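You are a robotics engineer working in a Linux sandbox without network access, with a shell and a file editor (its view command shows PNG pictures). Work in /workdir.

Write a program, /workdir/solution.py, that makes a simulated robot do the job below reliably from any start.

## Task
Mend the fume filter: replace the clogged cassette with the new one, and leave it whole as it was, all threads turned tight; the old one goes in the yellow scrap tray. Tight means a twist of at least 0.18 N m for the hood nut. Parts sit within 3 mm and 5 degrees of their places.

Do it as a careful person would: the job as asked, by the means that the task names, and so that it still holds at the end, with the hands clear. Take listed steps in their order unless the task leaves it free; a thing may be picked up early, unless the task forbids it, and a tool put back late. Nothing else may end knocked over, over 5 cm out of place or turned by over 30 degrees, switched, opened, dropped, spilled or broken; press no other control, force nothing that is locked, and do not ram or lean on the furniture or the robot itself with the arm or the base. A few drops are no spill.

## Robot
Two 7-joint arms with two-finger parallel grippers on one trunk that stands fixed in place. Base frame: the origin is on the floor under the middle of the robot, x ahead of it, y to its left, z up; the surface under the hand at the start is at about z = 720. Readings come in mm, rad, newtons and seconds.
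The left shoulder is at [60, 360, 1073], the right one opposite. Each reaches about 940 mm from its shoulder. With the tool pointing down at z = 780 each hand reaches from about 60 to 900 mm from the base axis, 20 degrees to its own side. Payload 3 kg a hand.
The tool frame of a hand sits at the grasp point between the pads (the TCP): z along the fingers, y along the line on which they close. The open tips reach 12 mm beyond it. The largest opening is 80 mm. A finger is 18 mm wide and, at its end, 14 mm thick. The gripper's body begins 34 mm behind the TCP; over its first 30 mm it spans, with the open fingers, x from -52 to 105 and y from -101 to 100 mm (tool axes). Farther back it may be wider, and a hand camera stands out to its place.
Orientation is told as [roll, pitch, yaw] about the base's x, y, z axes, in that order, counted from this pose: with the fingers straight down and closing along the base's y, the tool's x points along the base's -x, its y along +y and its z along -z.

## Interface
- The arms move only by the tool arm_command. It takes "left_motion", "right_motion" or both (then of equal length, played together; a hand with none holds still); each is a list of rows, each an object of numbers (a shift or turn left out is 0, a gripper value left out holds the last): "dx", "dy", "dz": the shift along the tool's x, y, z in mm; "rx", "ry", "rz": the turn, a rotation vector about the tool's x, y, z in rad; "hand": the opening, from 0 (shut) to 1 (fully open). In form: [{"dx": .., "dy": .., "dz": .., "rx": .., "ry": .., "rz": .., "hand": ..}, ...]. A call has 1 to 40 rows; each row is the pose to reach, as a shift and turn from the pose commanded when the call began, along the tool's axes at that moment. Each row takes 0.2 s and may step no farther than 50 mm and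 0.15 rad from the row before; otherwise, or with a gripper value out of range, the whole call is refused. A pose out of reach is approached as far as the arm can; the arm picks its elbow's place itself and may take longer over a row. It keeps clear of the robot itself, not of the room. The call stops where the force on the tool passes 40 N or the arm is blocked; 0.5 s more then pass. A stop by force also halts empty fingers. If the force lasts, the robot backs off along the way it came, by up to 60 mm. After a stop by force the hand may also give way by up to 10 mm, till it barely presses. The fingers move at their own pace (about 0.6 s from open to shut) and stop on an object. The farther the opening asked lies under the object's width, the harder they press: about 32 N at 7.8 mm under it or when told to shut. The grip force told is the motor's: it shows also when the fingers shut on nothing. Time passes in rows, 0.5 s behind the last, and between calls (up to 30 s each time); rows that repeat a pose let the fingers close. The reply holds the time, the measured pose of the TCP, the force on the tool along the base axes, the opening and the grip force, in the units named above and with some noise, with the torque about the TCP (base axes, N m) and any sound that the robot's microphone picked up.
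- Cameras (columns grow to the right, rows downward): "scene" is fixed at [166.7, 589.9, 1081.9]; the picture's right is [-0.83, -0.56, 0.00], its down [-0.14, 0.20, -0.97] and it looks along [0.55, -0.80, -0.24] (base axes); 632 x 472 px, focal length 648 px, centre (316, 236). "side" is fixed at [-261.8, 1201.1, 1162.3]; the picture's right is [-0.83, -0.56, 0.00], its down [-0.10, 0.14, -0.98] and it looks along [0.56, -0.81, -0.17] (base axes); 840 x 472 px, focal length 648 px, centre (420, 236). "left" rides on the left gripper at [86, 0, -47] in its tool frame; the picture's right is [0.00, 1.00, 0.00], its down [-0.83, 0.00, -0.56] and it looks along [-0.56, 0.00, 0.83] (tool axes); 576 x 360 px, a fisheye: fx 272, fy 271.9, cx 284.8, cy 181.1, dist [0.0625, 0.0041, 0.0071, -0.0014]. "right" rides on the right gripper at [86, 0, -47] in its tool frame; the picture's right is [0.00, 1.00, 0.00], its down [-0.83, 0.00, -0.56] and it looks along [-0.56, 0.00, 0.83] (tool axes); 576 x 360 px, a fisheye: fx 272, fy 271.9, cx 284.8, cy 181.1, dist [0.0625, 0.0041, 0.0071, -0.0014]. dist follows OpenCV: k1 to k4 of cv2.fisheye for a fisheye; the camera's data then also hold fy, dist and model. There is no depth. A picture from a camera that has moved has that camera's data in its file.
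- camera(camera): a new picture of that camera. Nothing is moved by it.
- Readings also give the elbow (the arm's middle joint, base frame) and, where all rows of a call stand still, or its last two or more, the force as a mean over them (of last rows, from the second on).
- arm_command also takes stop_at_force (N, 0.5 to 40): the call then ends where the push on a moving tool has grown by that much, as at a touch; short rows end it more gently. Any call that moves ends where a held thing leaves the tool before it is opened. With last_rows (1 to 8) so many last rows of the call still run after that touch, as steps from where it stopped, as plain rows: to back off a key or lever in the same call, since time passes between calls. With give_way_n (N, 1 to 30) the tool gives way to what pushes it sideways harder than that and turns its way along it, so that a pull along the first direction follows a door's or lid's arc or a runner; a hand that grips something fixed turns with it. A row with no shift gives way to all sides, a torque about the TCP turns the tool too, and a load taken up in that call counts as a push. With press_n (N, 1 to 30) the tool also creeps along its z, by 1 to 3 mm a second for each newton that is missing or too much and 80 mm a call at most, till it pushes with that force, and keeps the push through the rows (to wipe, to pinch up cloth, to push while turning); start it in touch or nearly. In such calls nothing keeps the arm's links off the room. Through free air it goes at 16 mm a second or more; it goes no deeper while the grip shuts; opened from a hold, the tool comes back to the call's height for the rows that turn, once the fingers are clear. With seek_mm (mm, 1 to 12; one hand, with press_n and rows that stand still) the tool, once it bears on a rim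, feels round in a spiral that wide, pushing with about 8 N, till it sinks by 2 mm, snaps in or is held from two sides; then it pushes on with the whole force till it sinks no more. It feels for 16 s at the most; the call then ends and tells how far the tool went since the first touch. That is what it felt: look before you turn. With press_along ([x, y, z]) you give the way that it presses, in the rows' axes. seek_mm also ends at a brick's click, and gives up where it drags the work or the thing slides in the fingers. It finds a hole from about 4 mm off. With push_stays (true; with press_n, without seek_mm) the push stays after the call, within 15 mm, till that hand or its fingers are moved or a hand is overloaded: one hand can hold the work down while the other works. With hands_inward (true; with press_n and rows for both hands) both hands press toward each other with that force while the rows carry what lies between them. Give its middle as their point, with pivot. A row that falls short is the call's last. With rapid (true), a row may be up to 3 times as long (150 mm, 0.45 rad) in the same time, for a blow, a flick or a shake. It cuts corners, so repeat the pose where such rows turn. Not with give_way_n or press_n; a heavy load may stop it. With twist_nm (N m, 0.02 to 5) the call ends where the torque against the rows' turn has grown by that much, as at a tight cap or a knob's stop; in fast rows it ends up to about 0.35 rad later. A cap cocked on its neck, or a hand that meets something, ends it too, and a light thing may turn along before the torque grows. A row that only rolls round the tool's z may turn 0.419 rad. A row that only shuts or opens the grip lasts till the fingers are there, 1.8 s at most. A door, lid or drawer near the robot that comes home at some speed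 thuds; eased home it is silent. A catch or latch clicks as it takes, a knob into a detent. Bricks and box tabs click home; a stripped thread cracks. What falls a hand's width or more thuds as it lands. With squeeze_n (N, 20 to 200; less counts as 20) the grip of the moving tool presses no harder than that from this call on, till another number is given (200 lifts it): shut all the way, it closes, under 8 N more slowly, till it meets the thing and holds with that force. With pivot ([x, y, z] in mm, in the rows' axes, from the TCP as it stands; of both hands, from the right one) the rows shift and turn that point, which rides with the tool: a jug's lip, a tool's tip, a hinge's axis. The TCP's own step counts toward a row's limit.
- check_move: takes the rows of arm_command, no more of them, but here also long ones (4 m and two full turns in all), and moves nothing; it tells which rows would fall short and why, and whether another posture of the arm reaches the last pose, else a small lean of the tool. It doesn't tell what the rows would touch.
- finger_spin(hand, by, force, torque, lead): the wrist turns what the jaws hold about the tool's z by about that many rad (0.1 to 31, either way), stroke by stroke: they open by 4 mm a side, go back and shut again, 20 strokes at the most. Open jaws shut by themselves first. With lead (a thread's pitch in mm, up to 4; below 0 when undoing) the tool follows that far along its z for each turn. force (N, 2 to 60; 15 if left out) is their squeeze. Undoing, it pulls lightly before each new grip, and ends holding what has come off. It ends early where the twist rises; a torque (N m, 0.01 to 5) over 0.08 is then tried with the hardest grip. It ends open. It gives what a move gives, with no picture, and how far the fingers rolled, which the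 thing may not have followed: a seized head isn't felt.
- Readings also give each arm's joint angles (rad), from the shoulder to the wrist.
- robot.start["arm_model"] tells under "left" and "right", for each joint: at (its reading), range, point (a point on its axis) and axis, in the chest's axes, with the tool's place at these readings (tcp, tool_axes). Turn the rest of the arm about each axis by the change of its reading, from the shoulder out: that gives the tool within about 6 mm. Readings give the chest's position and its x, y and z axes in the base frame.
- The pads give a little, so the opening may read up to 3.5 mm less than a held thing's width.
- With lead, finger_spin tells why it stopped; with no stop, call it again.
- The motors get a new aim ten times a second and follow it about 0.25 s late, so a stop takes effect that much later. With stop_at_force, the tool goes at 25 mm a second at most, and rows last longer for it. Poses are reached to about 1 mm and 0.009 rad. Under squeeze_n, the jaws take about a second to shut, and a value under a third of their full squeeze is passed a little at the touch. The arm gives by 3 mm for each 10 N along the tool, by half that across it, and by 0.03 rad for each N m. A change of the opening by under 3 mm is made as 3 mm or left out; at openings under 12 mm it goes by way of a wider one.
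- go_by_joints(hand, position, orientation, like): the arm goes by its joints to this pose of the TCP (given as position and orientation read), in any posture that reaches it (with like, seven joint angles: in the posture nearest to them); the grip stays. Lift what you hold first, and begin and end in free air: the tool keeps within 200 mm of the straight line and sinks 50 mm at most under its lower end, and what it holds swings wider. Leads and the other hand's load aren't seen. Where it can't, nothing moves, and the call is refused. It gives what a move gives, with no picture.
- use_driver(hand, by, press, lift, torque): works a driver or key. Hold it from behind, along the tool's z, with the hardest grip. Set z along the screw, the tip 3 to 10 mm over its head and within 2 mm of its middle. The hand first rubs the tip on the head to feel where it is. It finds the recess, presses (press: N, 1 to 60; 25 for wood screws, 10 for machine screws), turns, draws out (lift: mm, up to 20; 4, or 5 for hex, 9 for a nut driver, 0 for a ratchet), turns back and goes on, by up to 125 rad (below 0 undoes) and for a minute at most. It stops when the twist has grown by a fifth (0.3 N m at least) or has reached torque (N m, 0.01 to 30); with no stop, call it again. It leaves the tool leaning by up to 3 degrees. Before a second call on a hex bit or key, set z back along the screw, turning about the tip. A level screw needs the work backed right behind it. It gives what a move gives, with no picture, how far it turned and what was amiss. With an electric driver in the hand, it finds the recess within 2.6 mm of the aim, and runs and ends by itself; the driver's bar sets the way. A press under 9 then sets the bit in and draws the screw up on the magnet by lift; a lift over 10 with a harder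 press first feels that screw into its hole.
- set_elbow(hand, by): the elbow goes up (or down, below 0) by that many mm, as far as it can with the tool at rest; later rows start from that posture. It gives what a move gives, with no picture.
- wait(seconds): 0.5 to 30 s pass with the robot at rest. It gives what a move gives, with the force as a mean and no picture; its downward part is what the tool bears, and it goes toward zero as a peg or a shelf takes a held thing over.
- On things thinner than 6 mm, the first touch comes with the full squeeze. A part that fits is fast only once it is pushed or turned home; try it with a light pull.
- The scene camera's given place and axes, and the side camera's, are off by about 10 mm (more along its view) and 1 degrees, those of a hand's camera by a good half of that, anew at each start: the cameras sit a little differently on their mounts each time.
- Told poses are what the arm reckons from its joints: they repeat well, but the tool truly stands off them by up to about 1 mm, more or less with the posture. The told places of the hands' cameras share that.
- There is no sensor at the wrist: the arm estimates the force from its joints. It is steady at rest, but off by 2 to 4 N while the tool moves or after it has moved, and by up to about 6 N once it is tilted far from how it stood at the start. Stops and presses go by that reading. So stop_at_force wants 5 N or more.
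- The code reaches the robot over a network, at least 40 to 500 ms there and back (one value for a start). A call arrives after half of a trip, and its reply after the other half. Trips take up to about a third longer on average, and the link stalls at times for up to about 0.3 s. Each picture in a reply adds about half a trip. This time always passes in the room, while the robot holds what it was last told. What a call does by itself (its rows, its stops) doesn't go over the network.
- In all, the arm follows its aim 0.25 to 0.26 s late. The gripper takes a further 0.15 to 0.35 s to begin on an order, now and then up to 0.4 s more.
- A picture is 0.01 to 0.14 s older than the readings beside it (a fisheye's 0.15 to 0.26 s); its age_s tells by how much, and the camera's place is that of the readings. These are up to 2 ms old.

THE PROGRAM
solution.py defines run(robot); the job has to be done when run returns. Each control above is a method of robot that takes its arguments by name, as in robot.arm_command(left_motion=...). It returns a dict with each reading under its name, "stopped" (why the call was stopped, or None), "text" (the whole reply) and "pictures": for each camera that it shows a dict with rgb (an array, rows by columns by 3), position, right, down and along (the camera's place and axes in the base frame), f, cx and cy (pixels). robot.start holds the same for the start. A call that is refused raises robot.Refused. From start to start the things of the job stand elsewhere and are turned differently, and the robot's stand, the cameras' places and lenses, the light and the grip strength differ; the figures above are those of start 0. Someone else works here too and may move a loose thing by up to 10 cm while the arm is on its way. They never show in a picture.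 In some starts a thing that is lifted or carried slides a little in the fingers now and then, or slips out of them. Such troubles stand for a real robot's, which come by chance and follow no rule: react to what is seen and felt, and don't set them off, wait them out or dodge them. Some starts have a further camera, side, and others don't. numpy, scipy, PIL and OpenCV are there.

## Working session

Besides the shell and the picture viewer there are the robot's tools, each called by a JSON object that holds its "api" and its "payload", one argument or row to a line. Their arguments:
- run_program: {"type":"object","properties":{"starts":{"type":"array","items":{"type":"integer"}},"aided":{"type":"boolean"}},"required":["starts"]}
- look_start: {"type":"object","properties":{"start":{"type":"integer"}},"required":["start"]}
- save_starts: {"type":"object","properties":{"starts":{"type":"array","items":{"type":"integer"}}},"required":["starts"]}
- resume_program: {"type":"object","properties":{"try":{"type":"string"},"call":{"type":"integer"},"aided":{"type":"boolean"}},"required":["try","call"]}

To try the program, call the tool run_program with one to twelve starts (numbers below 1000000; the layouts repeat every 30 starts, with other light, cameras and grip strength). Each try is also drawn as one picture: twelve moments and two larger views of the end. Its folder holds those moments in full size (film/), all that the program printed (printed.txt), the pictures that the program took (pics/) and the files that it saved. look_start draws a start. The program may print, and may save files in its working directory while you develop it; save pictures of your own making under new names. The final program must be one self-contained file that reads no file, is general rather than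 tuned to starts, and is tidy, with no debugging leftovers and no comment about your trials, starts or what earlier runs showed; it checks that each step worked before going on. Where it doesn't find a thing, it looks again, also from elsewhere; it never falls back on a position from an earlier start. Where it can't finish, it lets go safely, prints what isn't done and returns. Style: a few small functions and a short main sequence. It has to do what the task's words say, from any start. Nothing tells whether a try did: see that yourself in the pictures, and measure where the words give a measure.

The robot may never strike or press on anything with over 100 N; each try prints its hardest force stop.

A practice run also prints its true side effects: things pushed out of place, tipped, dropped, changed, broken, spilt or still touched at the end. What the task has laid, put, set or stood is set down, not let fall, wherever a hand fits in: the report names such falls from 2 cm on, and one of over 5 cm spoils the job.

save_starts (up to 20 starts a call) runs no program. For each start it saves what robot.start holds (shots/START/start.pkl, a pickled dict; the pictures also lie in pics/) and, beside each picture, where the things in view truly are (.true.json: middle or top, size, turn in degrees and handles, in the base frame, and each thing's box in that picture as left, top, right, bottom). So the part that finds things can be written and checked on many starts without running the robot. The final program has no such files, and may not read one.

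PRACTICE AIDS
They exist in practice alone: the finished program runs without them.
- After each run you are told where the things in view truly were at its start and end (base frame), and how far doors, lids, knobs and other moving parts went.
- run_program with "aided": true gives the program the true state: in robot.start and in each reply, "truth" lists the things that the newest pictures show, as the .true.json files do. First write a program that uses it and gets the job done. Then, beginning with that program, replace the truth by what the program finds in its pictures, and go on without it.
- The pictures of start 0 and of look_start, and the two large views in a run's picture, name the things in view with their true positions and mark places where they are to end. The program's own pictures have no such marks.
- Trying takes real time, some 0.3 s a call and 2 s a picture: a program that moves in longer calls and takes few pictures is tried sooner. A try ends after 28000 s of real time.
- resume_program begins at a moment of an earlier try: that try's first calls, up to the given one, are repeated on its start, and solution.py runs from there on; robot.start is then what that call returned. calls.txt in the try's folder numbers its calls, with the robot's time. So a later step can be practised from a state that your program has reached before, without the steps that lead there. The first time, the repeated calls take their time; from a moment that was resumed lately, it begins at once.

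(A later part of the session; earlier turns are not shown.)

{"api": "run_program", "payload": {
  "starts": [131,132,134,135,136,138,139,142,143,144,145,147],
  "aided": false
}}

```text
start 131: the program ran to its end; ended at 1751 s after 449 calls; force stops 2, the hardest at 40 N; side effects: none; picture: runs/021_start131/film.png
truly, at the start (base frame, mm): carbon cassette middle [775.0, 70.0, 780.0], turned -90.0 degrees; new cassette middle [748.0, 282.0, 730.0], turned -2.0 degrees; fleece cassette middle [775.0, 70.0, 820.0], turned -90.0 degrees; inlet hood middle [775.0, 70.0, 847.0], turned -90.0 degrees; hood nut middle [775.0, 136.0, 845.0], turned -90.0 degrees; hood nut middle [775.0, 4.0, 845.0], turned -90.0 degrees; clogged cassette middle [775.0, 70.0, 800.0], turned -90.0 degrees; yellow scrap tray top [752.0, -142.0, 724.0], turned -60.0 degrees; yellow scrap tray middle [752.0, -142.0, 732.0], turned -60.0 degrees; vacuum former sheet frame middle [705.0, -630.0, 1023.0], slid to 190.0 (shut 0.0, open 190.0)
truly, at the end (base frame, mm): carbon cassette middle [774.0, 69.0, 780.0], turned -90.0 degrees; new cassette middle [774.0, 70.0, 800.0], turned -90.0 degrees; fleece cassette middle [775.0, 71.0, 820.0], turned -90.0 degrees; inlet hood middle [775.0, 69.0, 847.0], turned -90.0 degrees; hood nut middle [775.0, 136.0, 845.0], turned 84.0 degrees; hood nut middle [775.0, 4.0, 851.0], turned 157.0 degrees; clogged cassette middle [750.0, -142.0, 734.0], turned -60.0 degrees; yellow scrap tray top [752.0, -142.0, 724.0], turned -60.0 degrees; vacuum former sheet frame middle [705.0, -630.0, 1023.0], slid to 190.0 (shut 0.0, open 190.0)
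truly, parts that move: vacuum former sheet frame slides from 0 (shut) to 190 (open) mm: 190 at the start, 190 to 190 on the way, 190 at the end
Trying again: the fleece cassette has moved.
Trying again: turning a hood nut failed (the force on the tool passed its limit at 40 N (the readings are from after the stop); the commanded pose is now the measured one).
Trying again: turning a hood nut failed (the force on the tool passed its limit at 40 N (the readings are from after the stop); the commanded pose is now the measured one).
Trying again: turning a hood nut failed (the grip shut on nothing).
Trying again: turning a hood nut failed (the grip shut on nothing).
Trying again: turning a hood nut failed (the grip shut on nothing).
Trying again: turning a hood nut failed (the grip shut on nothing).
Trying again: turning a hood nut failed (the grip shut on nothing).
Trying again: turning a hood nut failed (the grip shut on nothing).
Stopped: no try with the hood nut worked. Not done: tighten the hood nut, tighten the hood nut, tighten the hood nut.

start 132: the program ran to its end; ended at 1336 s after 347 calls; force stops 0; side effects: none; picture: runs/021_start132/film.png
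truly, at the start (base frame, mm): carbon cassette middle [775.0, 70.0, 780.0], turned -90.0 degrees; new cassette middle [706.0, 301.0, 730.0], turned -152.0 degrees; fleece cassette middle [775.0, 70.0, 820.0], turned -90.0 degrees; inlet hood middle [775.0, 70.0, 847.0], turned -90.0 degrees; hood nut middle [775.0, 136.0, 845.0], turned -90.0 degrees; hood nut middle [775.0, 4.0, 845.0], turned -90.0 degrees; clogged cassette middle [775.0, 70.0, 800.0], turned -90.0 degrees; yellow scrap tray top [720.0, -189.0, 724.0], turned -92.0 degrees; yellow scrap tray middle [720.0, -189.0, 732.0], turned -92.0 degrees; vacuum former sheet frame middle [705.0, -630.0, 1023.0], slid to 190.0 (shut 0.0, open 190.0); whale rib middle [674.0, 458.0, 750.0], turned -90.0 degrees; whale rib middle [675.0, 494.0, 770.0], turned -90.0 degrees
truly, at the end (base frame, mm): carbon cassette middle [775.0, 70.0, 780.0], turned -90.0 degrees; new cassette middle [775.0, 71.0, 800.0], turned 90.0 degrees; fleece cassette middle [776.0, 70.0, 820.0], turned -90.0 degrees; inlet hood middle [776.0, 70.0, 847.0], turned -90.0 degrees; hood nut middle [775.0, 136.0, 845.0], turned -138.0 degrees; hood nut middle [775.0, 4.0, 845.0], turned -122.0 degrees; clogged cassette middle [720.0, -190.0, 734.0], turned 88.0 degrees; yellow scrap tray top [720.0, -189.0, 724.0], turned -92.0 degrees; vacuum former sheet frame middle [705.0, -630.0, 1023.0], slid to 190.0 (shut 0.0, open 190.0)
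truly, parts that move: vacuum former sheet frame slides from 0 (shut) to 190 (open) mm: 190 at the start, 190 to 190 on the way, 190 at the end

start 134: the program ran to its end; ended at 1440 s after 356 calls; force stops 1, the hardest at 40 N; side effects: none; picture: runs/021_start134/film.png
truly, at the start (base frame, mm): carbon cassette middle [675.0, 170.0, 780.0], turned -90.0 degrees; new cassette middle [658.0, 455.0, 730.0], turned 101.0 degrees; fleece cassette middle [675.0, 170.0, 820.0], turned -90.0 degrees; inlet hood middle [675.0, 170.0, 847.0], turned -90.0 degrees; hood nut middle [675.0, 236.0, 845.0], turned -90.0 degrees; hood nut middle [675.0, 104.0, 845.0], turned -90.0 degrees; clogged cassette middle [675.0, 170.0, 800.0], turned -90.0 degrees; yellow scrap tray top [630.0, -68.0, 724.0], turned -65.0 degrees; whale rib middle [574.0, 558.0, 750.0], turned -90.0 degrees; whale rib middle [575.0, 594.0, 770.0], turned -90.0 degrees; leaflet middle [844.0, 0.0, 853.0], turned -91.0 degrees; whale rib middle [575.0, 630.0, 757.0], turned -90.0 degrees; yellow scrap tray middle [630.0, -68.0, 732.0], turned -65.0 degrees; leaflet middle [861.0, 450.0, 853.0], turned 90.0 degrees; rib comb middle [575.0, 630.0, 729.0], turned -90.0 degrees; whale rib middle [575.0, 666.0, 743.0], turned -90.0 degrees
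truly, at the end (base frame, mm): carbon cassette middle [675.0, 170.0, 780.0], turned -90.0 degrees; new cassette middle [675.0, 171.0, 800.0], turned 90.0 degrees; fleece cassette middle [676.0, 169.0, 820.0], turned -90.0 degrees; inlet hood middle [675.0, 171.0, 847.0], turned 90.0 degrees; hood nut middle [675.0, 236.0, 845.0], turned 27.0 degrees; hood nut middle [675.0, 104.0, 845.0], turned -129.0 degrees; clogged cassette middle [629.0, -68.0, 734.0], turned -65.0 degrees; yellow scrap tray top [629.0, -69.0, 724.0], turned -65.0 degrees; vacuum former sheet frame middle [605.0, -530.0, 1023.0], slid to 190.0 (shut 0.0, open 190.0)
truly, parts that move: vacuum former sheet frame slides from 0 (shut) to 190 (open) mm: 190 at the start, 190 to 190 on the way, 190 at the end
Trying again: the inlet hood has slid in the fingers.

start 135: the program ran to its end; ended at 893 s after 298 calls; force stops 0; side effects: none; picture: runs/021_start135/film.png
truly, at the start (base frame, mm): carbon cassette middle [675.0, 20.0, 780.0], turned -90.0 degrees; new cassette middle [578.0, 231.0, 730.0], turned 165.0 degrees; fleece cassette middle [675.0, 20.0, 820.0], turned -90.0 degrees; inlet hood middle [675.0, 20.0, 847.0], turned -90.0 degrees; hood nut middle [675.0, 86.0, 845.0], turned -90.0 degrees; hood nut middle [675.0, -46.0, 845.0], turned -90.0 degrees; clogged cassette middle [675.0, 20.0, 800.0], turned -90.0 degrees; yellow scrap tray top [644.0, -232.0, 724.0], turned -119.0 degrees; yellow scrap tray middle [644.0, -232.0, 732.0], turned -119.0 degrees; whale rib middle [575.0, 444.0, 770.0], turned -90.0 degrees; whale rib middle [574.0, 408.0, 750.0], turned -90.0 degrees; leaflet middle [861.0, 300.0, 853.0], turned 90.0 degrees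; whale rib middle [575.0, 480.0, 757.0], turned -90.0 degrees; leaflet middle [859.0, -140.0, 853.0], turned -89.0 degrees; vacuum former sheet frame middle [605.0, -680.0, 1023.0], slid to 190.0 (shut 0.0, open 190.0); rib comb middle [575.0, 480.0, 729.0], turned -90.0 degrees
truly, at the end (base frame, mm): carbon cassette middle [675.0, 20.0, 780.0], turned -89.0 degrees; new cassette middle [676.0, 20.0, 800.0], turned 90.0 degrees; fleece cassette middle [570.0, -53.0, 730.0], turned -87.0 degrees; inlet hood middle [531.0, 99.0, 737.0], turned -60.0 degrees; hood nut middle [650.0, 281.0, 727.0], turned -120.0 degrees; hood nut middle [571.0, -180.0, 727.0], turned 0.0 degrees; clogged cassette middle [643.0, -230.0, 734.0], turned -119.0 degrees; yellow scrap tray top [644.0, -232.0, 724.0], turned -119.0 degrees; whale rib middle [575.0, 444.0, 770.0], turned -90.0 degrees; whale rib middle [574.0, 408.0, 750.0], turned -90.0 degrees; vacuum former sheet frame middle [605.0, -680.0, 1023.0], slid to 190.0 (shut 0.0, open 190.0); whale rib middle [575.0, 480.0, 757.0], turned -90.0 degrees; whale rib middle [575.0, 552.0, 766.0], turned -90.0 degrees; whale rib middle [575.0, 516.0, 743.0], turned -90.0 degrees; rib comb middle [575.0, 480.0, 729.0], turned -90.0 degrees
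truly, parts that move: vacuum former sheet frame slides from 0 (shut) to 190 (open) mm: 190 at the start, 190 to 190 on the way, 190 at the end
Trying again: the fleece cassette has moved.
Trying again: something is in the way at the fleece cassette.
Trying again: something is in the way at the fleece cassette.
Trying again: something is in the way at the fleece cassette.
Trying again: something is in the way at the fleece cassette.
Trying again: something is in the way at the fleece cassette.
Trying again: something is in the way at the fleece cassette.
Trying again: something is in the way at the fleece cassette.
Stopped: no try with the fleece cassette worked. Not done: refit the fleece cassette, refit the inlet hood, refit the hood nut, refit the hood nut, tighten the hood nut, tighten the hood nut, tighten the hood nut.

start 136: the program ran to its end; ended at 804 s after 242 calls; force stops 1, the hardest at 40 N; side effects: none; picture: runs/021_start136/film.png
truly, at the start (base frame, mm): carbon cassette middle [675.0, 120.0, 780.0], turned -90.0 degrees; new cassette middle [593.0, 308.0, 730.0], turned 37.0 degrees; fleece cassette middle [675.0, 120.0, 820.0], turned -90.0 degrees; inlet hood middle [675.0, 120.0, 847.0], turned -90.0 degrees; hood nut middle [675.0, 186.0, 845.0], turned -90.0 degrees; hood nut middle [675.0, 54.0, 845.0], turned -90.0 degrees; clogged cassette middle [675.0, 120.0, 800.0], turned -90.0 degrees; yellow scrap tray top [610.0, -87.0, 724.0], turned -67.0 degrees; yellow scrap tray middle [610.0, -87.0, 732.0], turned -67.0 degrees; leaflet middle [859.0, -38.0, 853.0], turned -90.0 degrees; vacuum former sheet frame middle [605.0, -580.0, 1023.0], slid to 190.0 (shut 0.0, open 190.0)
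truly, at the end (base frame, mm): carbon cassette middle [675.0, 120.0, 780.0], turned -90.0 degrees; new cassette middle [674.0, 120.0, 800.0], turned -90.0 degrees; fleece cassette middle [580.0, 195.0, 730.0], turned -91.0 degrees; inlet hood middle [499.0, -151.0, 737.0], turned -89.0 degrees; hood nut middle [680.0, 390.0, 727.0], turned 0.0 degrees; hood nut middle [621.0, 410.0, 727.0], turned -90.0 degrees; clogged cassette middle [609.0, -86.0, 734.0], turned -67.0 degrees; yellow scrap tray top [610.0, -87.0, 724.0], turned -67.0 degrees; vacuum former sheet frame middle [605.0, -580.0, 1023.0], slid to 190.0 (shut 0.0, open 190.0); whale rib middle [575.0, 544.0, 770.0], turned -90.0 degrees; whale rib middle [574.0, 508.0, 750.0], turned -90.0 degrees
truly, parts that move: vacuum former sheet frame slides from 0 (shut) to 190 (open) mm: 190 at the start, 190 to 190 on the way, 190 at the end
Trying again: the fleece cassette has moved.
Trying again: the left hand did not get where it was sent.
Trying again: the left hand did not get where it was sent.
Trying again: the left hand did not get where it was sent.
Trying again: the left hand did not get where it was sent.
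Trying again: the left hand did not get where it was sent.
Trying again: the left hand did not get where it was sent.
Trying again: the left hand did not get where it was sent.
Stopped: no try with the fleece cassette worked. Not done: refit the fleece cassette, refit the inlet hood, refit the hood nut, refit the hood nut, tighten the hood nut, tighten the hood nut, tighten the hood nut.

start 138: the program ran to its end; ended at 1296 s after 333 calls; force stops 0; side effects: none; picture: runs/021_start138/film.png
truly, at the start (base frame, mm): carbon cassette middle [725.0, 20.0, 780.0], turned -90.0 degrees; new cassette middle [611.0, 208.0, 730.0], turned -174.0 degrees; fleece cassette middle [725.0, 20.0, 820.0], turned -90.0 degrees; inlet hood middle [725.0, 20.0, 847.0], turned -90.0 degrees; hood nut middle [725.0, 86.0, 845.0], turned -90.0 degrees; hood nut middle [725.0, -46.0, 845.0], turned -90.0 degrees; clogged cassette middle [725.0, 20.0, 800.0], turned -90.0 degrees; yellow scrap tray top [711.0, -225.0, 724.0], turned -95.0 degrees; yellow scrap tray middle [711.0, -225.0, 732.0], turned -95.0 degrees; whale rib middle [625.0, 444.0, 770.0], turned -90.0 degrees; whale rib middle [624.0, 408.0, 750.0], turned -90.0 degrees; whale rib middle [625.0, 480.0, 757.0], turned -90.0 degrees; leaflet middle [909.0, -145.0, 853.0], turned -90.0 degrees; vacuum former sheet frame middle [655.0, -680.0, 1023.0], slid to 190.0 (shut 0.0, open 190.0)
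truly, at the end (base frame, mm): carbon cassette middle [725.0, 20.0, 780.0], turned -90.0 degrees; new cassette middle [724.0, 20.0, 800.0], turned 90.0 degrees; fleece cassette middle [725.0, 19.0, 820.0], turned -90.0 degrees; inlet hood middle [725.0, 19.0, 847.0], turned -90.0 degrees; hood nut middle [725.0, 86.0, 845.0], turned -132.0 degrees; hood nut middle [725.0, -46.0, 845.0], turned -117.0 degrees; clogged cassette middle [712.0, -226.0, 734.0], turned -95.0 degrees; yellow scrap tray top [711.0, -225.0, 724.0], turned -95.0 degrees; whale rib middle [625.0, 444.0, 770.0], turned -90.0 degrees; whale rib middle [624.0, 408.0, 750.0], turned -90.0 degrees; vacuum former sheet frame middle [655.0, -680.0, 1023.0], slid to 190.0 (shut 0.0, open 190.0); whale rib middle [625.0, 480.0, 757.0], turned -90.0 degrees
truly, parts that move: vacuum former sheet frame slides from 0 (shut) to 190 (open) mm: 190 at the start, 190 to 190 on the way, 190 at the end

start 139: the program ran to its end; ended at 1314 s after 324 calls; force stops 0; side effects: none; picture: runs/021_start139/film.png
truly, at the start (base frame, mm): carbon cassette middle [725.0, 120.0, 780.0], turned -90.0 degrees; new cassette middle [617.0, 255.0, 730.0], turned 87.0 degrees; fleece cassette middle [725.0, 120.0, 820.0], turned -90.0 degrees; inlet hood middle [725.0, 120.0, 847.0], turned -90.0 degrees; hood nut middle [725.0, 186.0, 845.0], turned -90.0 degrees; hood nut middle [725.0, 54.0, 845.0], turned -90.0 degrees; clogged cassette middle [725.0, 120.0, 800.0], turned -90.0 degrees; yellow scrap tray top [697.0, -124.0, 724.0], turned -107.0 degrees; yellow scrap tray middle [697.0, -124.0, 732.0], turned -107.0 degrees; whale rib middle [624.0, 508.0, 750.0], turned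 -90.0 degrees; leaflet middle [888.0, -39.0, 853.0], turned -90.0 degrees; whale rib middle [625.0, 544.0, 770.0], turned -90.0 degrees; vacuum former sheet frame middle [655.0, -580.0, 1023.0], slid to 190.0 (shut 0.0, open 190.0)
truly, at the end (base frame, mm): carbon cassette middle [725.0, 120.0, 780.0], turned -90.0 degrees; new cassette middle [724.0, 120.0, 800.0], turned 90.0 degrees; fleece cassette middle [724.0, 120.0, 820.0], turned -90.0 degrees; inlet hood middle [725.0, 120.0, 847.0], turned -90.0 degrees; hood nut middle [725.0, 186.0, 845.0], turned -139.0 degrees; hood nut middle [725.0, 54.0, 845.0], turned -140.0 degrees; clogged cassette middle [699.0, -112.0, 734.0], turned -107.0 degrees; yellow scrap tray top [697.0, -123.0, 724.0], turned -107.0 degrees; vacuum former sheet frame middle [655.0, -580.0, 1023.0], slid to 190.0 (shut 0.0, open 190.0)
truly, parts that move: vacuum former sheet frame slides from 0 (shut) to 190 (open) mm: 190 at the start, 190 to 190 on the way, 190 at the end

start 142: the program ran to its end; ended at 1413 s after 344 calls; force stops 0; side effects: none; picture: runs/021_start142/film.png
truly, at the start (base frame, mm): carbon cassette middle [725.0, 120.0, 780.0], turned -90.0 degrees; new cassette middle [616.0, 304.0, 730.0], turned 115.0 degrees; fleece cassette middle [725.0, 120.0, 820.0], turned -90.0 degrees; inlet hood middle [725.0, 120.0, 847.0], turned -90.0 degrees; hood nut middle [725.0, 186.0, 845.0], turned -90.0 degrees; hood nut middle [725.0, 54.0, 845.0], turned -90.0 degrees; clogged cassette middle [725.0, 120.0, 800.0], turned -90.0 degrees; yellow scrap tray top [675.0, -95.0, 724.0], turned -91.0 degrees; yellow scrap tray middle [675.0, -95.0, 732.0], turned -91.0 degrees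; vacuum former sheet frame middle [655.0, -580.0, 1023.0], slid to 190.0 (shut 0.0, open 190.0); leaflet middle [895.0, -40.0, 853.0], turned -92.0 degrees; whale rib middle [624.0, 508.0, 750.0], turned -90.0 degrees; whale rib middle [625.0, 544.0, 770.0], turned -90.0 degrees
truly, at the end (base frame, mm): carbon cassette middle [725.0, 120.0, 780.0], turned -90.0 degrees; new cassette middle [724.0, 119.0, 800.0], turned 90.0 degrees; fleece cassette middle [725.0, 120.0, 820.0], turned -90.0 degrees; inlet hood middle [724.0, 119.0, 847.0], turned -90.0 degrees; hood nut middle [725.0, 186.0, 845.0], turned -146.0 degrees; hood nut middle [725.0, 54.0, 845.0], turned -114.0 degrees; clogged cassette middle [675.0, -93.0, 734.0], turned -90.0 degrees; yellow scrap tray top [675.0, -95.0, 724.0], turned -91.0 degrees; vacuum former sheet frame middle [655.0, -580.0, 1023.0], slid to 190.0 (shut 0.0, open 190.0)
truly, parts that move: vacuum former sheet frame slides from 0 (shut) to 190 (open) mm: 190 at the start, 190 to 190 on the way, 190 at the end

start 143: the program ran to its end; ended at 1321 s after 332 calls; force stops 0; side effects: none; picture: runs/021_start143/film.png
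truly, at the start (base frame, mm): carbon cassette middle [725.0, 170.0, 780.0], turned -90.0 degrees; new cassette middle [704.0, 419.0, 730.0], turned 80.0 degrees; fleece cassette middle [725.0, 170.0, 820.0], turned -90.0 degrees; inlet hood middle [725.0, 170.0, 847.0], turned -90.0 degrees; hood nut middle [725.0, 236.0, 845.0], turned -90.0 degrees; hood nut middle [725.0, 104.0, 845.0], turned -90.0 degrees; clogged cassette middle [725.0, 170.0, 800.0], turned -90.0 degrees; yellow scrap tray top [692.0, -44.0, 724.0], turned -103.0 degrees; whale rib middle [624.0, 558.0, 750.0], turned -90.0 degrees; whale rib middle [625.0, 594.0, 770.0], turned -90.0 degrees
truly, at the end (base frame, mm): carbon cassette middle [725.0, 170.0, 780.0], turned -90.0 degrees; new cassette middle [726.0, 170.0, 800.0], turned 90.0 degrees; fleece cassette middle [725.0, 170.0, 820.0], turned -89.0 degrees; inlet hood middle [725.0, 171.0, 847.0], turned -90.0 degrees; hood nut middle [725.0, 236.0, 845.0], turned -145.0 degrees; hood nut middle [725.0, 104.0, 845.0], turned -149.0 degrees; clogged cassette middle [690.0, -55.0, 734.0], turned -103.0 degrees; yellow scrap tray top [692.0, -44.0, 724.0], turned -103.0 degrees; vacuum former sheet frame middle [655.0, -530.0, 1023.0], slid to 190.0 (shut 0.0, open 190.0)
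truly, parts that move: vacuum former sheet frame slides from 0 (shut) to 190 (open) mm: 190 at the start, 190 to 190 on the way, 190 at the end

start 144: the program ran to its end; ended at 1334 s after 338 calls; force stops 0; side effects: none; picture: runs/021_start144/film.png
truly, at the start (base frame, mm): carbon cassette middle [775.0, 20.0, 780.0], turned -90.0 degrees; new cassette middle [717.0, 204.0, 730.0], turned 77.0 degrees; fleece cassette middle [775.0, 20.0, 820.0], turned -90.0 degrees; inlet hood middle [775.0, 20.0, 847.0], turned -90.0 degrees; hood nut middle [775.0, 86.0, 845.0], turned -90.0 degrees; hood nut middle [775.0, -46.0, 845.0], turned -90.0 degrees; clogged cassette middle [775.0, 20.0, 800.0], turned -90.0 degrees; yellow scrap tray top [661.0, -206.0, 724.0], turned -117.0 degrees; yellow scrap tray middle [661.0, -206.0, 732.0], turned -117.0 degrees
truly, at the end (base frame, mm): carbon cassette middle [775.0, 20.0, 780.0], turned -90.0 degrees; new cassette middle [776.0, 20.0, 800.0], turned 90.0 degrees; fleece cassette middle [775.0, 20.0, 820.0], turned -90.0 degrees; inlet hood middle [776.0, 19.0, 847.0], turned -90.0 degrees; hood nut middle [775.0, 86.0, 845.0], turned 178.0 degrees; hood nut middle [775.0, -46.0, 845.0], turned -114.0 degrees; clogged cassette middle [660.0, -206.0, 734.0], turned -117.0 degrees; yellow scrap tray top [661.0, -206.0, 724.0], turned -117.0 degrees

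start 145: the program ran to its end; ended at 1305 s after 348 calls; force stops 0; side effects: none; picture: runs/021_start145/film.png
truly, at the start (base frame, mm): carbon cassette middle [775.0, 70.0, 780.0], turned -90.0 degrees; new cassette middle [737.0, 299.0, 730.0], turned 0.0 degrees; fleece cassette middle [775.0, 70.0, 820.0], turned -90.0 degrees; inlet hood middle [775.0, 70.0, 847.0], turned -90.0 degrees; hood nut middle [775.0, 136.0, 845.0], turned -90.0 degrees; hood nut middle [775.0, 4.0, 845.0], turned -90.0 degrees; clogged cassette middle [775.0, 70.0, 800.0], turned -90.0 degrees; yellow scrap tray top [722.0, -156.0, 724.0], turned -124.0 degrees; vacuum former sheet frame middle [705.0, -630.0, 1023.0], slid to 190.0 (shut 0.0, open 190.0); yellow scrap tray middle [722.0, -156.0, 732.0], turned -124.0 degrees
truly, at the end (base frame, mm): carbon cassette middle [775.0, 70.0, 780.0], turned -90.0 degrees; new cassette middle [774.0, 70.0, 800.0], turned -90.0 degrees; fleece cassette middle [775.0, 70.0, 820.0], turned -91.0 degrees; inlet hood middle [774.0, 70.0, 847.0], turned -90.0 degrees; hood nut middle [775.0, 136.0, 845.0], turned -165.0 degrees; hood nut middle [775.0, 4.0, 845.0], turned -116.0 degrees; clogged cassette middle [721.0, -156.0, 734.0], turned -124.0 degrees; yellow scrap tray top [722.0, -156.0, 724.0], turned -124.0 degrees; vacuum former sheet frame middle [705.0, -630.0, 1023.0], slid to 190.0 (shut 0.0, open 190.0)
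truly, parts that move: vacuum former sheet frame slides from 0 (shut) to 190 (open) mm: 190 at the start, 190 to 190 on the way, 190 at the end

start 147: the program ran to its end; ended at 1318 s after 331 calls; force stops 0; side effects: none; picture: runs/021_start147/film.png
truly, at the start (base frame, mm): carbon cassette middle [725.0, 20.0, 780.0], turned -90.0 degrees; new cassette middle [565.0, 29.0, 730.0], turned -82.0 degrees; fleece cassette middle [725.0, 20.0, 820.0], turned -90.0 degrees; inlet hood middle [725.0, 20.0, 847.0], turned -90.0 degrees; hood nut middle [725.0, 86.0, 845.0], turned -90.0 degrees; hood nut middle [725.0, -46.0, 845.0], turned -90.0 degrees; clogged cassette middle [725.0, 20.0, 800.0], turned -90.0 degrees; yellow scrap tray top [722.0, -185.0, 724.0], turned -92.0 degrees; whale rib middle [625.0, 444.0, 770.0], turned -90.0 degrees; whale rib middle [624.0, 408.0, 750.0], turned -90.0 degrees; yellow scrap tray middle [722.0, -185.0, 732.0], turned -92.0 degrees; whale rib middle [625.0, 480.0, 757.0], turned -90.0 degrees
truly, at the end (base frame, mm): carbon cassette middle [725.0, 20.0, 780.0], turned -90.0 degrees; new cassette middle [726.0, 19.0, 800.0], turned -90.0 degrees; fleece cassette middle [725.0, 20.0, 820.0], turned -90.0 degrees; inlet hood middle [726.0, 20.0, 847.0], turned -90.0 degrees; hood nut middle [725.0, 86.0, 845.0], turned -145.0 degrees; hood nut middle [725.0, -46.0, 845.0], turned -140.0 degrees; clogged cassette middle [723.0, -185.0, 734.0], turned -92.0 degrees; yellow scrap tray top [723.0, -185.0, 724.0], turned -92.0 degrees; whale rib middle [625.0, 444.0, 770.0], turned -90.0 degrees; whale rib middle [624.0, 408.0, 750.0], turned -90.0 degrees; vacuum former sheet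 frame middle [655.0, -680.0, 1023.0], slid to 190.0 (shut 0.0, open 190.0); whale rib middle [625.0, 480.0, 757.0], turned -90.0 degrees
truly, parts that move: vacuum former sheet frame slides from 0 (shut) to 190 (open) mm: 190 at the start, 190 to 190 on the way, 190 at the end
```

View /workdir/runs/021_start135/film.png

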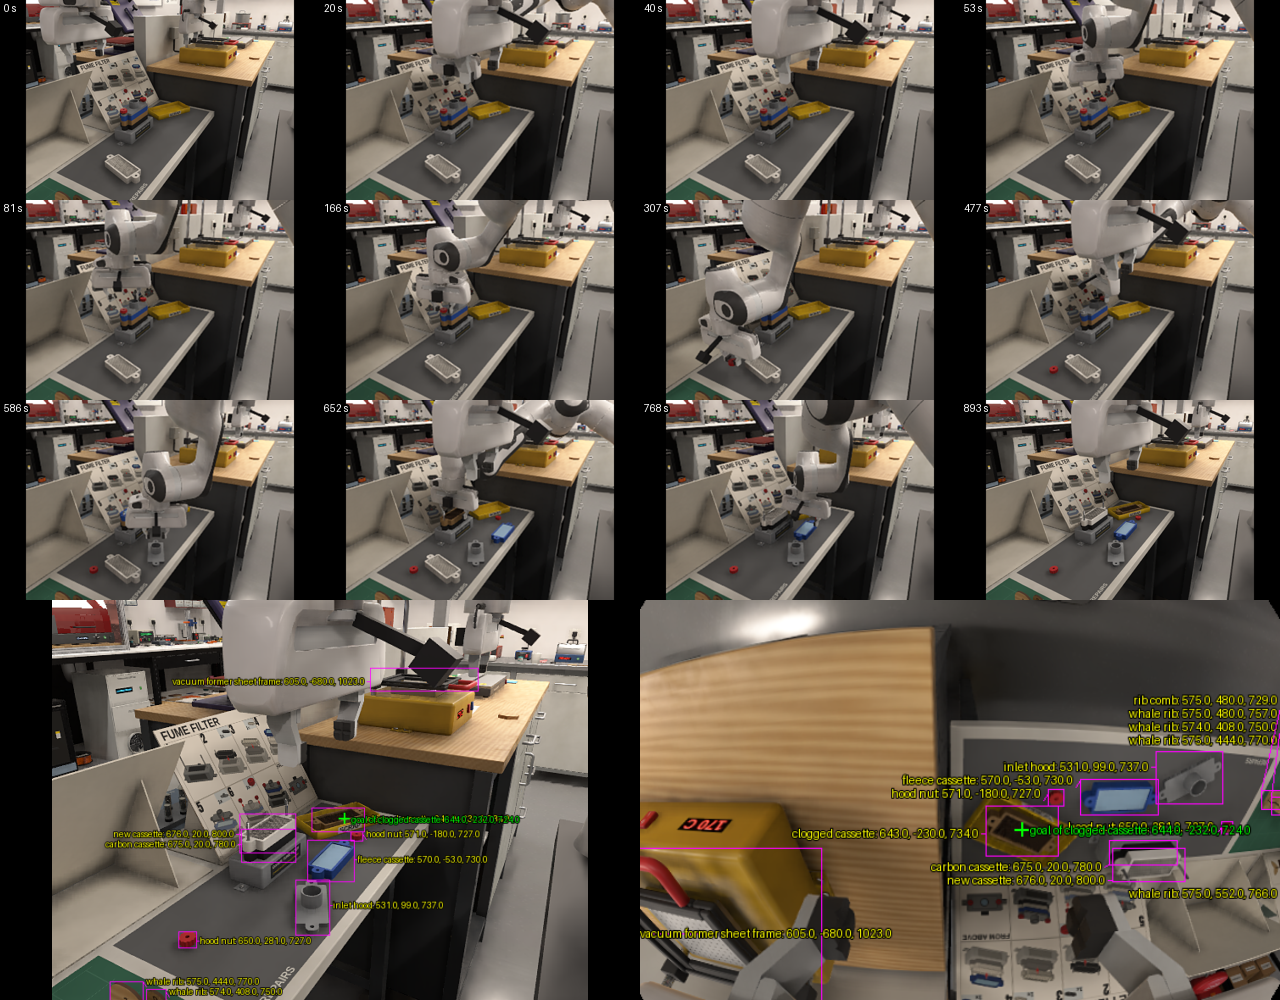

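```bash
cd /workdir; ls runs/021_start135 runs/021_start135/pics | head -100; cat t14.py; cat dev/hooks.py; tail -n 60 runs/021_start135/calls.txt | cut -c1-220
```

```text
runs/021_start135:
calls.txt
film
film.png
pics
printed.txt
solution.py

runs/021_start135/pics:
000_left.json
000_left.png
000_right.json
000_right.png
000_scene.json
000_scene.png
000_side.json
000_side.png
002_right.json
002_right.png
007_right.json
007_right.png
011_right.json
011_right.png
014_right.json
014_right.png
018_right.json
018_right.png
022_right.json
022_right.png
026_right.json
026_right.png
028_right.json
028_right.png
033_left.json
033_left.png
037_left.json
037_left.png
040_left.json
040_left.png
044_left.json
044_left.png
048_left.json
048_left.png
052_left.json
052_left.png
054_left.json
054_left.png
059_left.json
059_left.png
082_left.json
082_left.png
089_left.json
089_left.png
096_right.json
096_right.png
116_right.json
116_right.png
122_right.json
122_right.png
129_left.json
129_left.png
138_left.json
138_left.png
145_left.json
145_left.png
152_right.json
152_right.png
162_right.json
162_right.png
168_right.json
168_right.png
172_right.json
172_right.png
177_right.json
177_right.png
187_right.json
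187_right.png
193_right.json
193_right.png
195_right.json
195_right.png
203_left.json
203_left.png
212_left.json
212_left.png
219_left.json
219_left.png
227_right.json
227_right.png
231_right.json
231_right.png
237_left.json
237_left.png
247_left.json
247_left.png
251_left.json
251_left.png
260_left.json
260_left.png
264_left.json
import sys,re,glob,os; sys.path.insert(0,'dev')
from vis0 import loadpic
exec(open('src/all.py').read())
def hand_of(p):
    C=View(p).camera; T=np.eye(4); T[:3,:3]=np.column_stack([[0,1,0],[-0.829,0,-0.559],[-0.559,0,0.829]]); T[:3,3]=[86,0,-47]
    return C@np.linalg.inv(T)@np.diag([-1,1,-1,1.])
def pic_of(run,n):
    cams=[int(l.split()[0]) for l in open(run+'/calls.txt') if 'camera' in l]
    return sorted(f for f in glob.glob(run+'/pics/*.png') if '/000_' not in f)[cams.index(n)]
def holds(run):
    L=open(run+'/log.txt').read().splitlines(); mounts=[np.array([float(x) for x in re.search(r'\[(.*?)\]',l).group(1).split()])/[1,1,1,57.3,57.3,57.3] for l in L if ' mount ' in l]
    name=None
    for i,l in enumerate(L):
        if '=====' in l: name=l.split('=====')[1].split(None,1)[1]
        if ' carry ' in l: side=l.split()[3]
        if 'hold_over' in l:
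            n=int(re.search(r'#(\d+)',L[i-1]).group(1)); v=[[float(x) for x in g.split()] for g in re.findall(r'\[(.*?)\]',l)[:2]]
            yield name,side,mounts[side=='left'],n,pose(*v[0],np.radians(v[1][2]))
if __name__=='__main__':
  for run in sorted(glob.glob('runs/017*')):
    for name,side,mount,n,hold in holds(run):
        if 'cassette' not in name: continue
        p=loadpic(pic_of(run,n)); v=View(p,mount); H=hand_of(p); kind=NEW
        seen=(apply(hold,kind.edges[:,:3])[:,0]<0); turn=pose(yaw=heading(hold))
        edges=np.hstack([apply(turn,kind.edges[seen,i:i+3]) for i in (0,3)])
        out=[]
        for dx in (0,-15,15,-30,30,-50,50):
            sc,F=refine(v,edges,H@pose(dx)@hold@turn.T,[6,.5,4,0,.08,.003],.25); out.append('%.2f(%3.0f)'%(sc,step_between(H@hold@turn.T,F)[0]))
        print(run[-2:],name[:6],*out)


# ================= development hooks =================
_log = open("log.txt", "w")
_state = {"t": 0.0, "truth": [], "calls": 0, "text": "", "reply": {}, "goal": np.eye(4)}
def _p(*a):
    print("%6.1f #%d" % (_state["t"], _state["calls"]), *a, file=_log, flush=True)
def _f(v, n=1):
    return "[" + " ".join(("%." + str(n) + "f") % x for x in v) + "]"
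def _pose(P):
    e = np.degrees(Rotation.from_matrix(P[:3, :3]).as_euler("xyz"))
    return _f(P[:3, 3]) + _f(e)
def _true(thing):
    name = {"scrap tray": "yellow scrap tray"}.get(thing.name, thing.name)
    c = [t for t in _state["truth"] if t.get("name") == name and "centre" in t]
    if not c:
        return "no truth"
    mid = thing.pose @ [0, 0, (thing.kind.tall - thing.kind.thick) / 2, 1]
    t = min(c, key=lambda t: np.linalg.norm(np.array(t["centre"]) - mid[:3]))
    return "est-true %s dyaw %.1f tilt %s" % (_f(mid[:3] - t["centre"]), (np.degrees(heading(thing.pose)) - t.get("yaw", 0) + 90) % 180 - 90, t.get("tilt"))
class _Robot:
    def __init__(self, r):
        self._r = r; self.start = r.start; self.Refused = r.Refused
    def __getattr__(self, name):
        f = getattr(self._r, name)
        def call(**k):
            _state["calls"] += 1
            try:
                r = f(**k)
            except self._r.Refused as e:
                _p("REFUSED", name, e); raise
            _state["t"] = r.get("time_s", _state["t"]); _state["truth"] = r.get("truth", _state["truth"]); _state["text"] = r.get("text", ""); _state["reply"] = r if "left_position" in r else _state["reply"]
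            if r.get("stopped") and name == "arm_command" and "stop_at_force" not in k and "seek_mm" not in k:
                _p("STOP", r["stopped"])
            if "thud" in r.get("text", "") or "crack" in r.get("text", ""):
                _p("SOUND", [l for l in r["text"].splitlines() if "thud" in l or "crack" in l])
            if _state["t"] > 2300 and not _state.get("late"):
                _state["late"] = 1; raise Stuck("dev time limit")
            return r
        return call
def _wrap(owner, name, after=None, before=None):
    f = getattr(owner, name) if owner else globals()[name]
    def g(*a, **k):
        if before: before(*a, **k)
        try:
            r = f(*a, **k)
        except (Mishap, Stuck) as e:
            if not getattr(e, "_seen", 0): _p("!!", type(e).__name__, e, "in", name)
            e._seen = 1; raise
        if after: after(r, *a, **k)
        return r
    g.__name__ = name
    setattr(owner, name, g) if owner else globals().__setitem__(name, g)
def _ft(arm):
    r = _state["reply"]; return "F" + _f(r[arm.side + "_wrist_force"]) + " M" + _f(r[arm.side + "_moment"], 2) + " w %.1f" % arm.width
_wrap(None, "persist", before=lambda b, s, t: _p("=====", s.__name__, t.name))
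_wrap(None, "recover", before=lambda b, t: _p("--- recover", t.name))
_wrap(None, "carry", before=lambda b, t, w, put: _p("carry", w.arm.side, "grip", _pose(w.grip), "goal", _pose(w.goal), "ease %.1f" % w.ease, put.__name__))
_wrap(None, "search", after=lambda r, v, k, near, span, taken=(): span > 50 and (r[0] < 0.55) and _p("   search z %.0f span %.0f -> %.2f" % (near[2, 3], span, r[0])))
_wrap(None, "refine", after=lambda r, v, e, g, d, finest=0.5: d[2] > 0 and _p("   refine %.2f" % r[0], _f(step_between(g, r[1]) * [1, 1, 1, 57.3, 57.3, 57.3])))
_wrap(None, "fit_mount", after=lambda r, s, g: _p("mount", len(s), _f(r[0] * [1, 1, 1, 57.3, 57.3, 57.3], 2), "filter", _pose(r[1])))
_wrap(Bench, "locate", after=lambda r, b, arm, t, span=130: _p("  locate", t.name, _pose(t.pose), _true(t)))
_wrap(None, "take", after=lambda r, b, arm, t, g: _p("  taken", _ft(arm), _true(t)))
_wrap(None, "hold_over", after=lambda r, arm, place: _p("  hold_over slide %.1f" % r, "hold", _pose(arm.hold), _true(arm.load)))
_wrap(Arm, "lower", after=lambda r, arm, goal, step=3: _p("  lower", r, "off", _f((arm.pose - goal)[:3, 3]), _ft(arm), _true(arm.load) if arm.load else ""))
_wrap(Arm, "seek", after=lambda r, arm, f, rad: _p("  seek", arm.stopped, _pose(arm.pose), _state["reply"].get("the %s tool went since the first touch" % arm.side), _ft(arm)))
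def _yaws():
    return [(int(t["yaw"]), int(t["centre"][2])) for t in sorted([t for t in _state["truth"] if t.get("name") == "hood nut"], key=lambda t: -t["centre"][1])]
_wrap(Arm, "spin", after=lambda r, arm, by, **k: _p("  spin", by, "rolled", _state["reply"].get("fingers rolled"), _state["reply"].get("strokes"), r[:40], _pose(arm.pose), _yaws(), "CRACK" if "crack" in _state["text"] else ""))
_wrap(None, "check_seat", after=lambda r, arm, t, seat: _p("  seated", _true(t), _yaws()))
_wrap(Arm, "move", after=lambda r, arm, goal, step=35, **k: (("press_n" in k) or (goal[2, 3] > 860 and "stop_at_force" in k and step == 2)) and _p("  move", k, r, _pose(arm.pose), _ft(arm)))
for _n in ("straddle", "set_down", "put_in_tray", "meet_rods", "put_on_rods", "start_thread", "tighten", "unscrew", "bears"):
    _wrap(None, _n)
_wrap(Arm, "go", before=lambda arm, goal, step=35: _state.__setitem__("goal", goal), after=lambda r, arm, goal, step=35: np.linalg.norm((goal - arm.pose)[:3, 3]) > 2.5 and _p("  go short", _pose(goal), _pose(arm.pose)))
_run = run
def run(robot):
    try:
        _run(_Robot(robot))
    finally:
        _p("END last goal", _pose(_state["goal"]))
239 804.9 s arm_command
240 806.0 s arm_command
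241 807.1 s arm_command
242 808.1 s arm_command
243 810.0 s arm_command
244 811.1 s wait
245 811.2 s camera
246 817.3 s arm_command
247 818.4 s arm_command
248 819.5 s wait
249 819.6 s camera
250 822.4 s arm_command
251 823.4 s arm_command
252 824.5 s arm_command
253 825.7 s arm_command
254 826.7 s arm_command
255 827.7 s arm_command
256 829.6 s arm_command
257 830.7 s wait
258 830.9 s camera
259 837.0 s arm_command
260 838.0 s arm_command
261 839.1 s wait
262 839.2 s camera
263 841.9 s arm_command
264 843.0 s arm_command
265 844.0 s arm_command
266 845.1 s arm_command
267 846.2 s arm_command
268 847.2 s arm_command
269 849.0 s arm_command
270 850.1 s wait
271 850.3 s camera
272 856.4 s arm_command
273 857.4 s arm_command
274 858.5 s wait
275 858.6 s camera
276 861.4 s arm_command
277 862.4 s arm_command
278 863.5 s arm_command
279 864.5 s arm_command
280 865.7 s arm_command
281 866.7 s arm_command
282 868.4 s arm_command
283 869.6 s wait
284 869.7 s camera
285 875.7 s arm_command
286 876.7 s arm_command
287 877.9 s wait
288 878.0 s camera
289 880.7 s arm_command
290 881.7 s arm_command
291 882.9 s arm_command
292 883.9 s arm_command
293 885.0 s arm_command
294 886.0 s arm_command
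295 887.9 s arm_command
296 891.3 s arm_command
297 892.3 s arm_command
298 893.1 s arm_command
```

View /workdir/runs/021_start131/film.png

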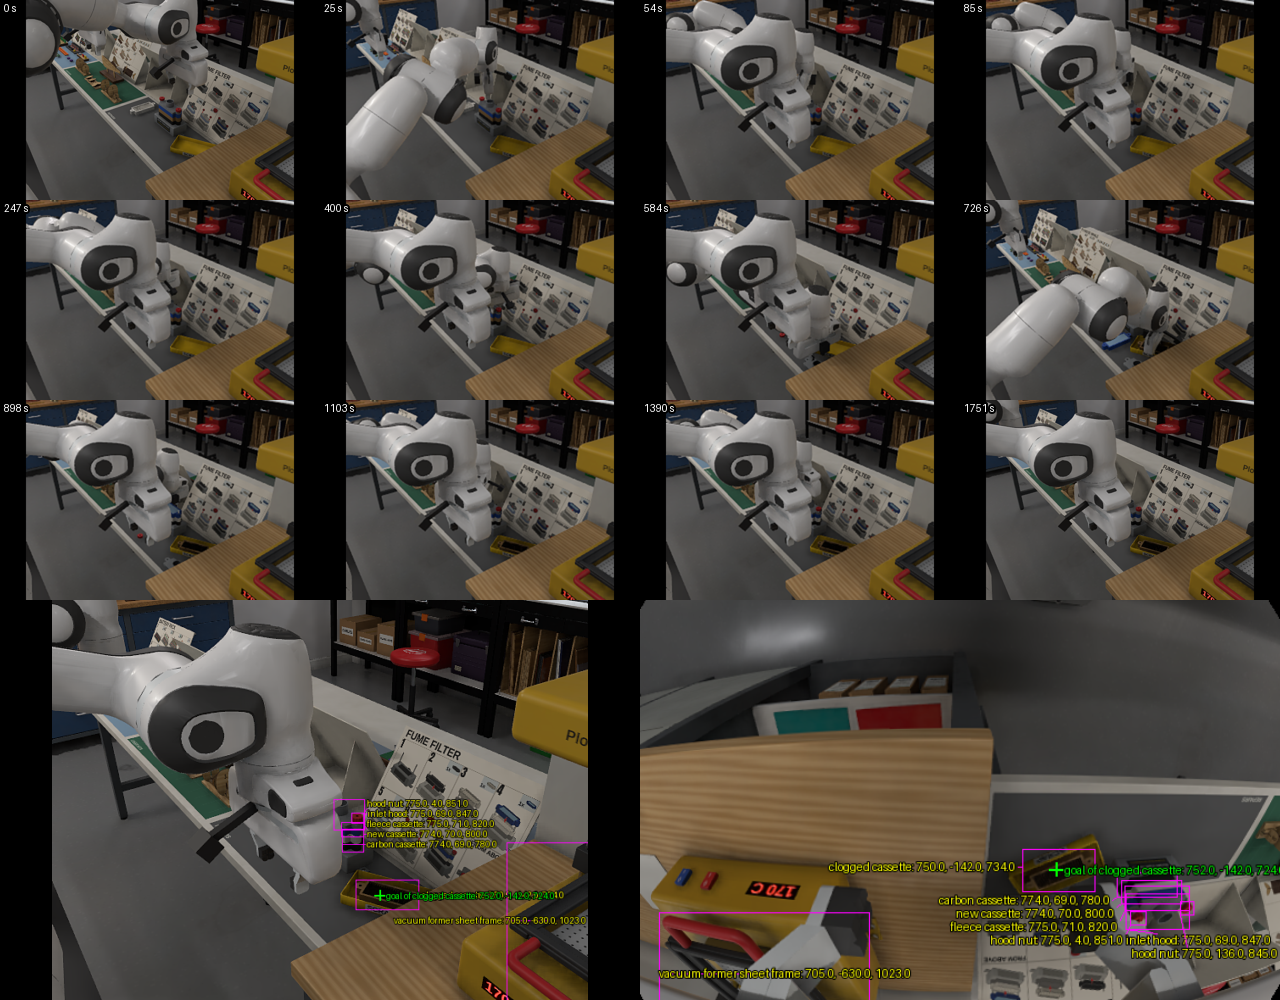

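```bash
cd /workdir; grep -n "finger_spin" runs/021_start131/calls.txt | cut -c1-200 | tail -30; awk '$1>=290 && $1<=345' runs/021_start131/calls.txt | cut -c1-200 | tr '\n' ';'; echo; echo; for f in runs/0{17,18,19,20}*/log.txt; do grep -B3 -A1 "has moved" $f | grep -E "carry|locate|moved" | sed "s|^|$(basename $(dirname $f)) |" | cut -c1-190; done
```

```text
54:54 169.1 s finger_spin
57:57 246.7 s finger_spin
60:60 293.6 s finger_spin
82:82 399.9 s finger_spin
85:85 477.2 s finger_spin
88:88 525.4 s finger_spin
338:338 1103.1 s finger_spin
341:341 1174.7 s finger_spin
347:347 1200.4 s finger_spin
348:348 1229.5 s finger_spin
357:357 1285.0 s finger_spin
362:362 1308.9 s finger_spin
371:371 1346.7 s finger_spin
380:380 1389.7 s finger_spin
385:385 1405.7 s finger_spin
386:386 1423.2 s finger_spin
395:395 1483.0 s finger_spin
400:400 1504.6 s finger_spin
401:401 1523.8 s finger_spin
406:406 1549.5 s finger_spin
415:415 1582.2 s finger_spin
420:420 1610.3 s finger_spin
429:429 1667.0 s finger_spin
434:434 1686.5 s finger_spin
435:435 1688.5 s finger_spin
444:444 1742.7 s finger_spin
290 939.9 s camera;291 942.2 s arm_command;292 947.3 s arm_command;293 948.8 s arm_command;294 950.0 s wait;295 950.1 s camera;296 952.2 s arm_command;297 953.3 s arm_command;298 955.4 s arm_command;299 957.4 s arm_command;300 961.5 s arm_command;301 963.9 s arm_command;302 965.5 s arm_command;303 966.6 s wait;304 966.8 s camera;305 968.1 s arm_command;306 970.0 s arm_command;307 972.4 s arm_command;308 976.5 s arm_command;309 978.3 s arm_command;310 979.6 s arm_command;311 980.7 s arm_command;312 984.8 s arm_command;313 989.9 s arm_command;314 991.2 s arm_command;315 992.4 s wait;316 992.6 s camera;317 994.5 s arm_command;318 995.6 s arm_command;319 997.7 s arm_command;320 999.2 s arm_command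;321 1003.3 s arm_command;322 1006.0 s arm_command;323 1007.5 s arm_command;324 1008.7 s wait;325 1008.9 s camera;326 1010.2 s arm_command;327 1012.1 s arm_command;328 1016.8 s arm_command;329 1021.0 s arm_command;330 1022.9 s arm_command;331 1024.1 s arm_command;332 1025.2 s arm_command;333 1030.7 s arm_command;334 1031.8 s arm_command;335 1033.1 s arm_command;336 1034.6 s arm_command;337 1036.7 s arm_command;338 1103.1 s finger_spin;339 1108.6 s arm_command;340 1111.3 s arm_command;341 1174.7 s finger_spin;342 1180.2 s arm_command;343 1181.1 s arm_command;344 1182.6 s arm_command;345 1184.0 s arm_command;

018_start52 1169.2 #150 carry left grip [0.0 0.0 15.0][0.0 0.0 180.0] goal [571.1 19.8 728.0][0.0 0.0 90.1] ease 10.0 set_down
018_start52 1187.5 #155   locate inlet hood [626.8 287.3 728.0][0.0 0.0 113.8] est-true [-186.2 163.3 -16.0] dyaw 25.8 tilt 54
018_start52 1187.5 #155 !! Mishap the inlet hood has moved in take
018_start52 1193.1 #159 carry left grip [0.0 0.0 15.0][0.0 0.0 180.0] goal [571.1 19.8 728.0][0.0 0.0 90.1] ease 10.0 set_down
018_start52 1203.3 #164   locate inlet hood [618.9 286.6 728.0][0.0 0.0 116.7] est-true [-194.1 162.6 -16.0] dyaw 28.7 tilt 54
018_start52 1203.3 #164 !! Mishap the inlet hood has moved in take
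018_start52 1209.0 #168 carry left grip [0.0 0.0 15.0][0.0 0.0 180.0] goal [571.1 19.8 728.0][0.0 0.0 90.1] ease 10.0 set_down
018_start52 1217.9 #172   locate inlet hood [617.1 286.0 728.0][0.0 0.0 116.5] est-true [-195.9 162.0 -16.0] dyaw 28.5 tilt 54
018_start52 1217.9 #172 !! Mishap the inlet hood has moved in take
018_start52 1223.8 #176 carry left grip [0.0 0.0 15.0][0.0 0.0 180.0] goal [571.1 19.8 728.0][0.0 0.0 90.1] ease 10.0 set_down
018_start52 1232.6 #180   locate inlet hood [629.0 290.8 728.0][0.0 0.0 105.7] est-true [-184.0 166.8 -16.0] dyaw 17.7 tilt 54
018_start52 1232.6 #180 !! Mishap the inlet hood has moved in take
018_start52 1238.3 #184 carry left grip [0.0 0.0 15.0][0.0 0.0 180.0] goal [571.1 19.8 728.0][0.0 0.0 90.1] ease 10.0 set_down
018_start52 1247.1 #188   locate inlet hood [621.7 288.1 728.0][0.0 0.0 113.3] est-true [-191.3 164.1 -16.0] dyaw 25.3 tilt 54
018_start52 1247.1 #188 !! Mishap the inlet hood has moved in take
020_start53  778.4 #211 carry left grip [0.0 0.0 15.0][0.0 0.0 180.0] goal [725.8 169.4 838.0][0.0 0.0 89.8] ease 10.0 put_on_rods
020_start53  789.2 #217   locate inlet hood [566.9 32.2 728.0][0.0 0.0 59.4] est-true [0.9 0.2 0.0] dyaw -0.6 tilt 0
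020_start53  789.2 #217 !! Mishap the inlet hood has moved in take
020_start54  790.5 #228 carry left grip [0.0 0.0 15.0][0.0 0.0 180.0] goal [774.4 19.1 838.0][0.0 0.0 90.0] ease 10.0 put_on_rods
020_start54  808.3 #238   locate inlet hood [651.1 100.3 728.0][0.0 0.0 90.0] est-true [0.1 -0.7 0.0] dyaw -0.0 tilt 0
020_start54  808.3 #238 !! Mishap the inlet hood has moved in takegrep: runs/019*/log.txt: No such file or directory
```

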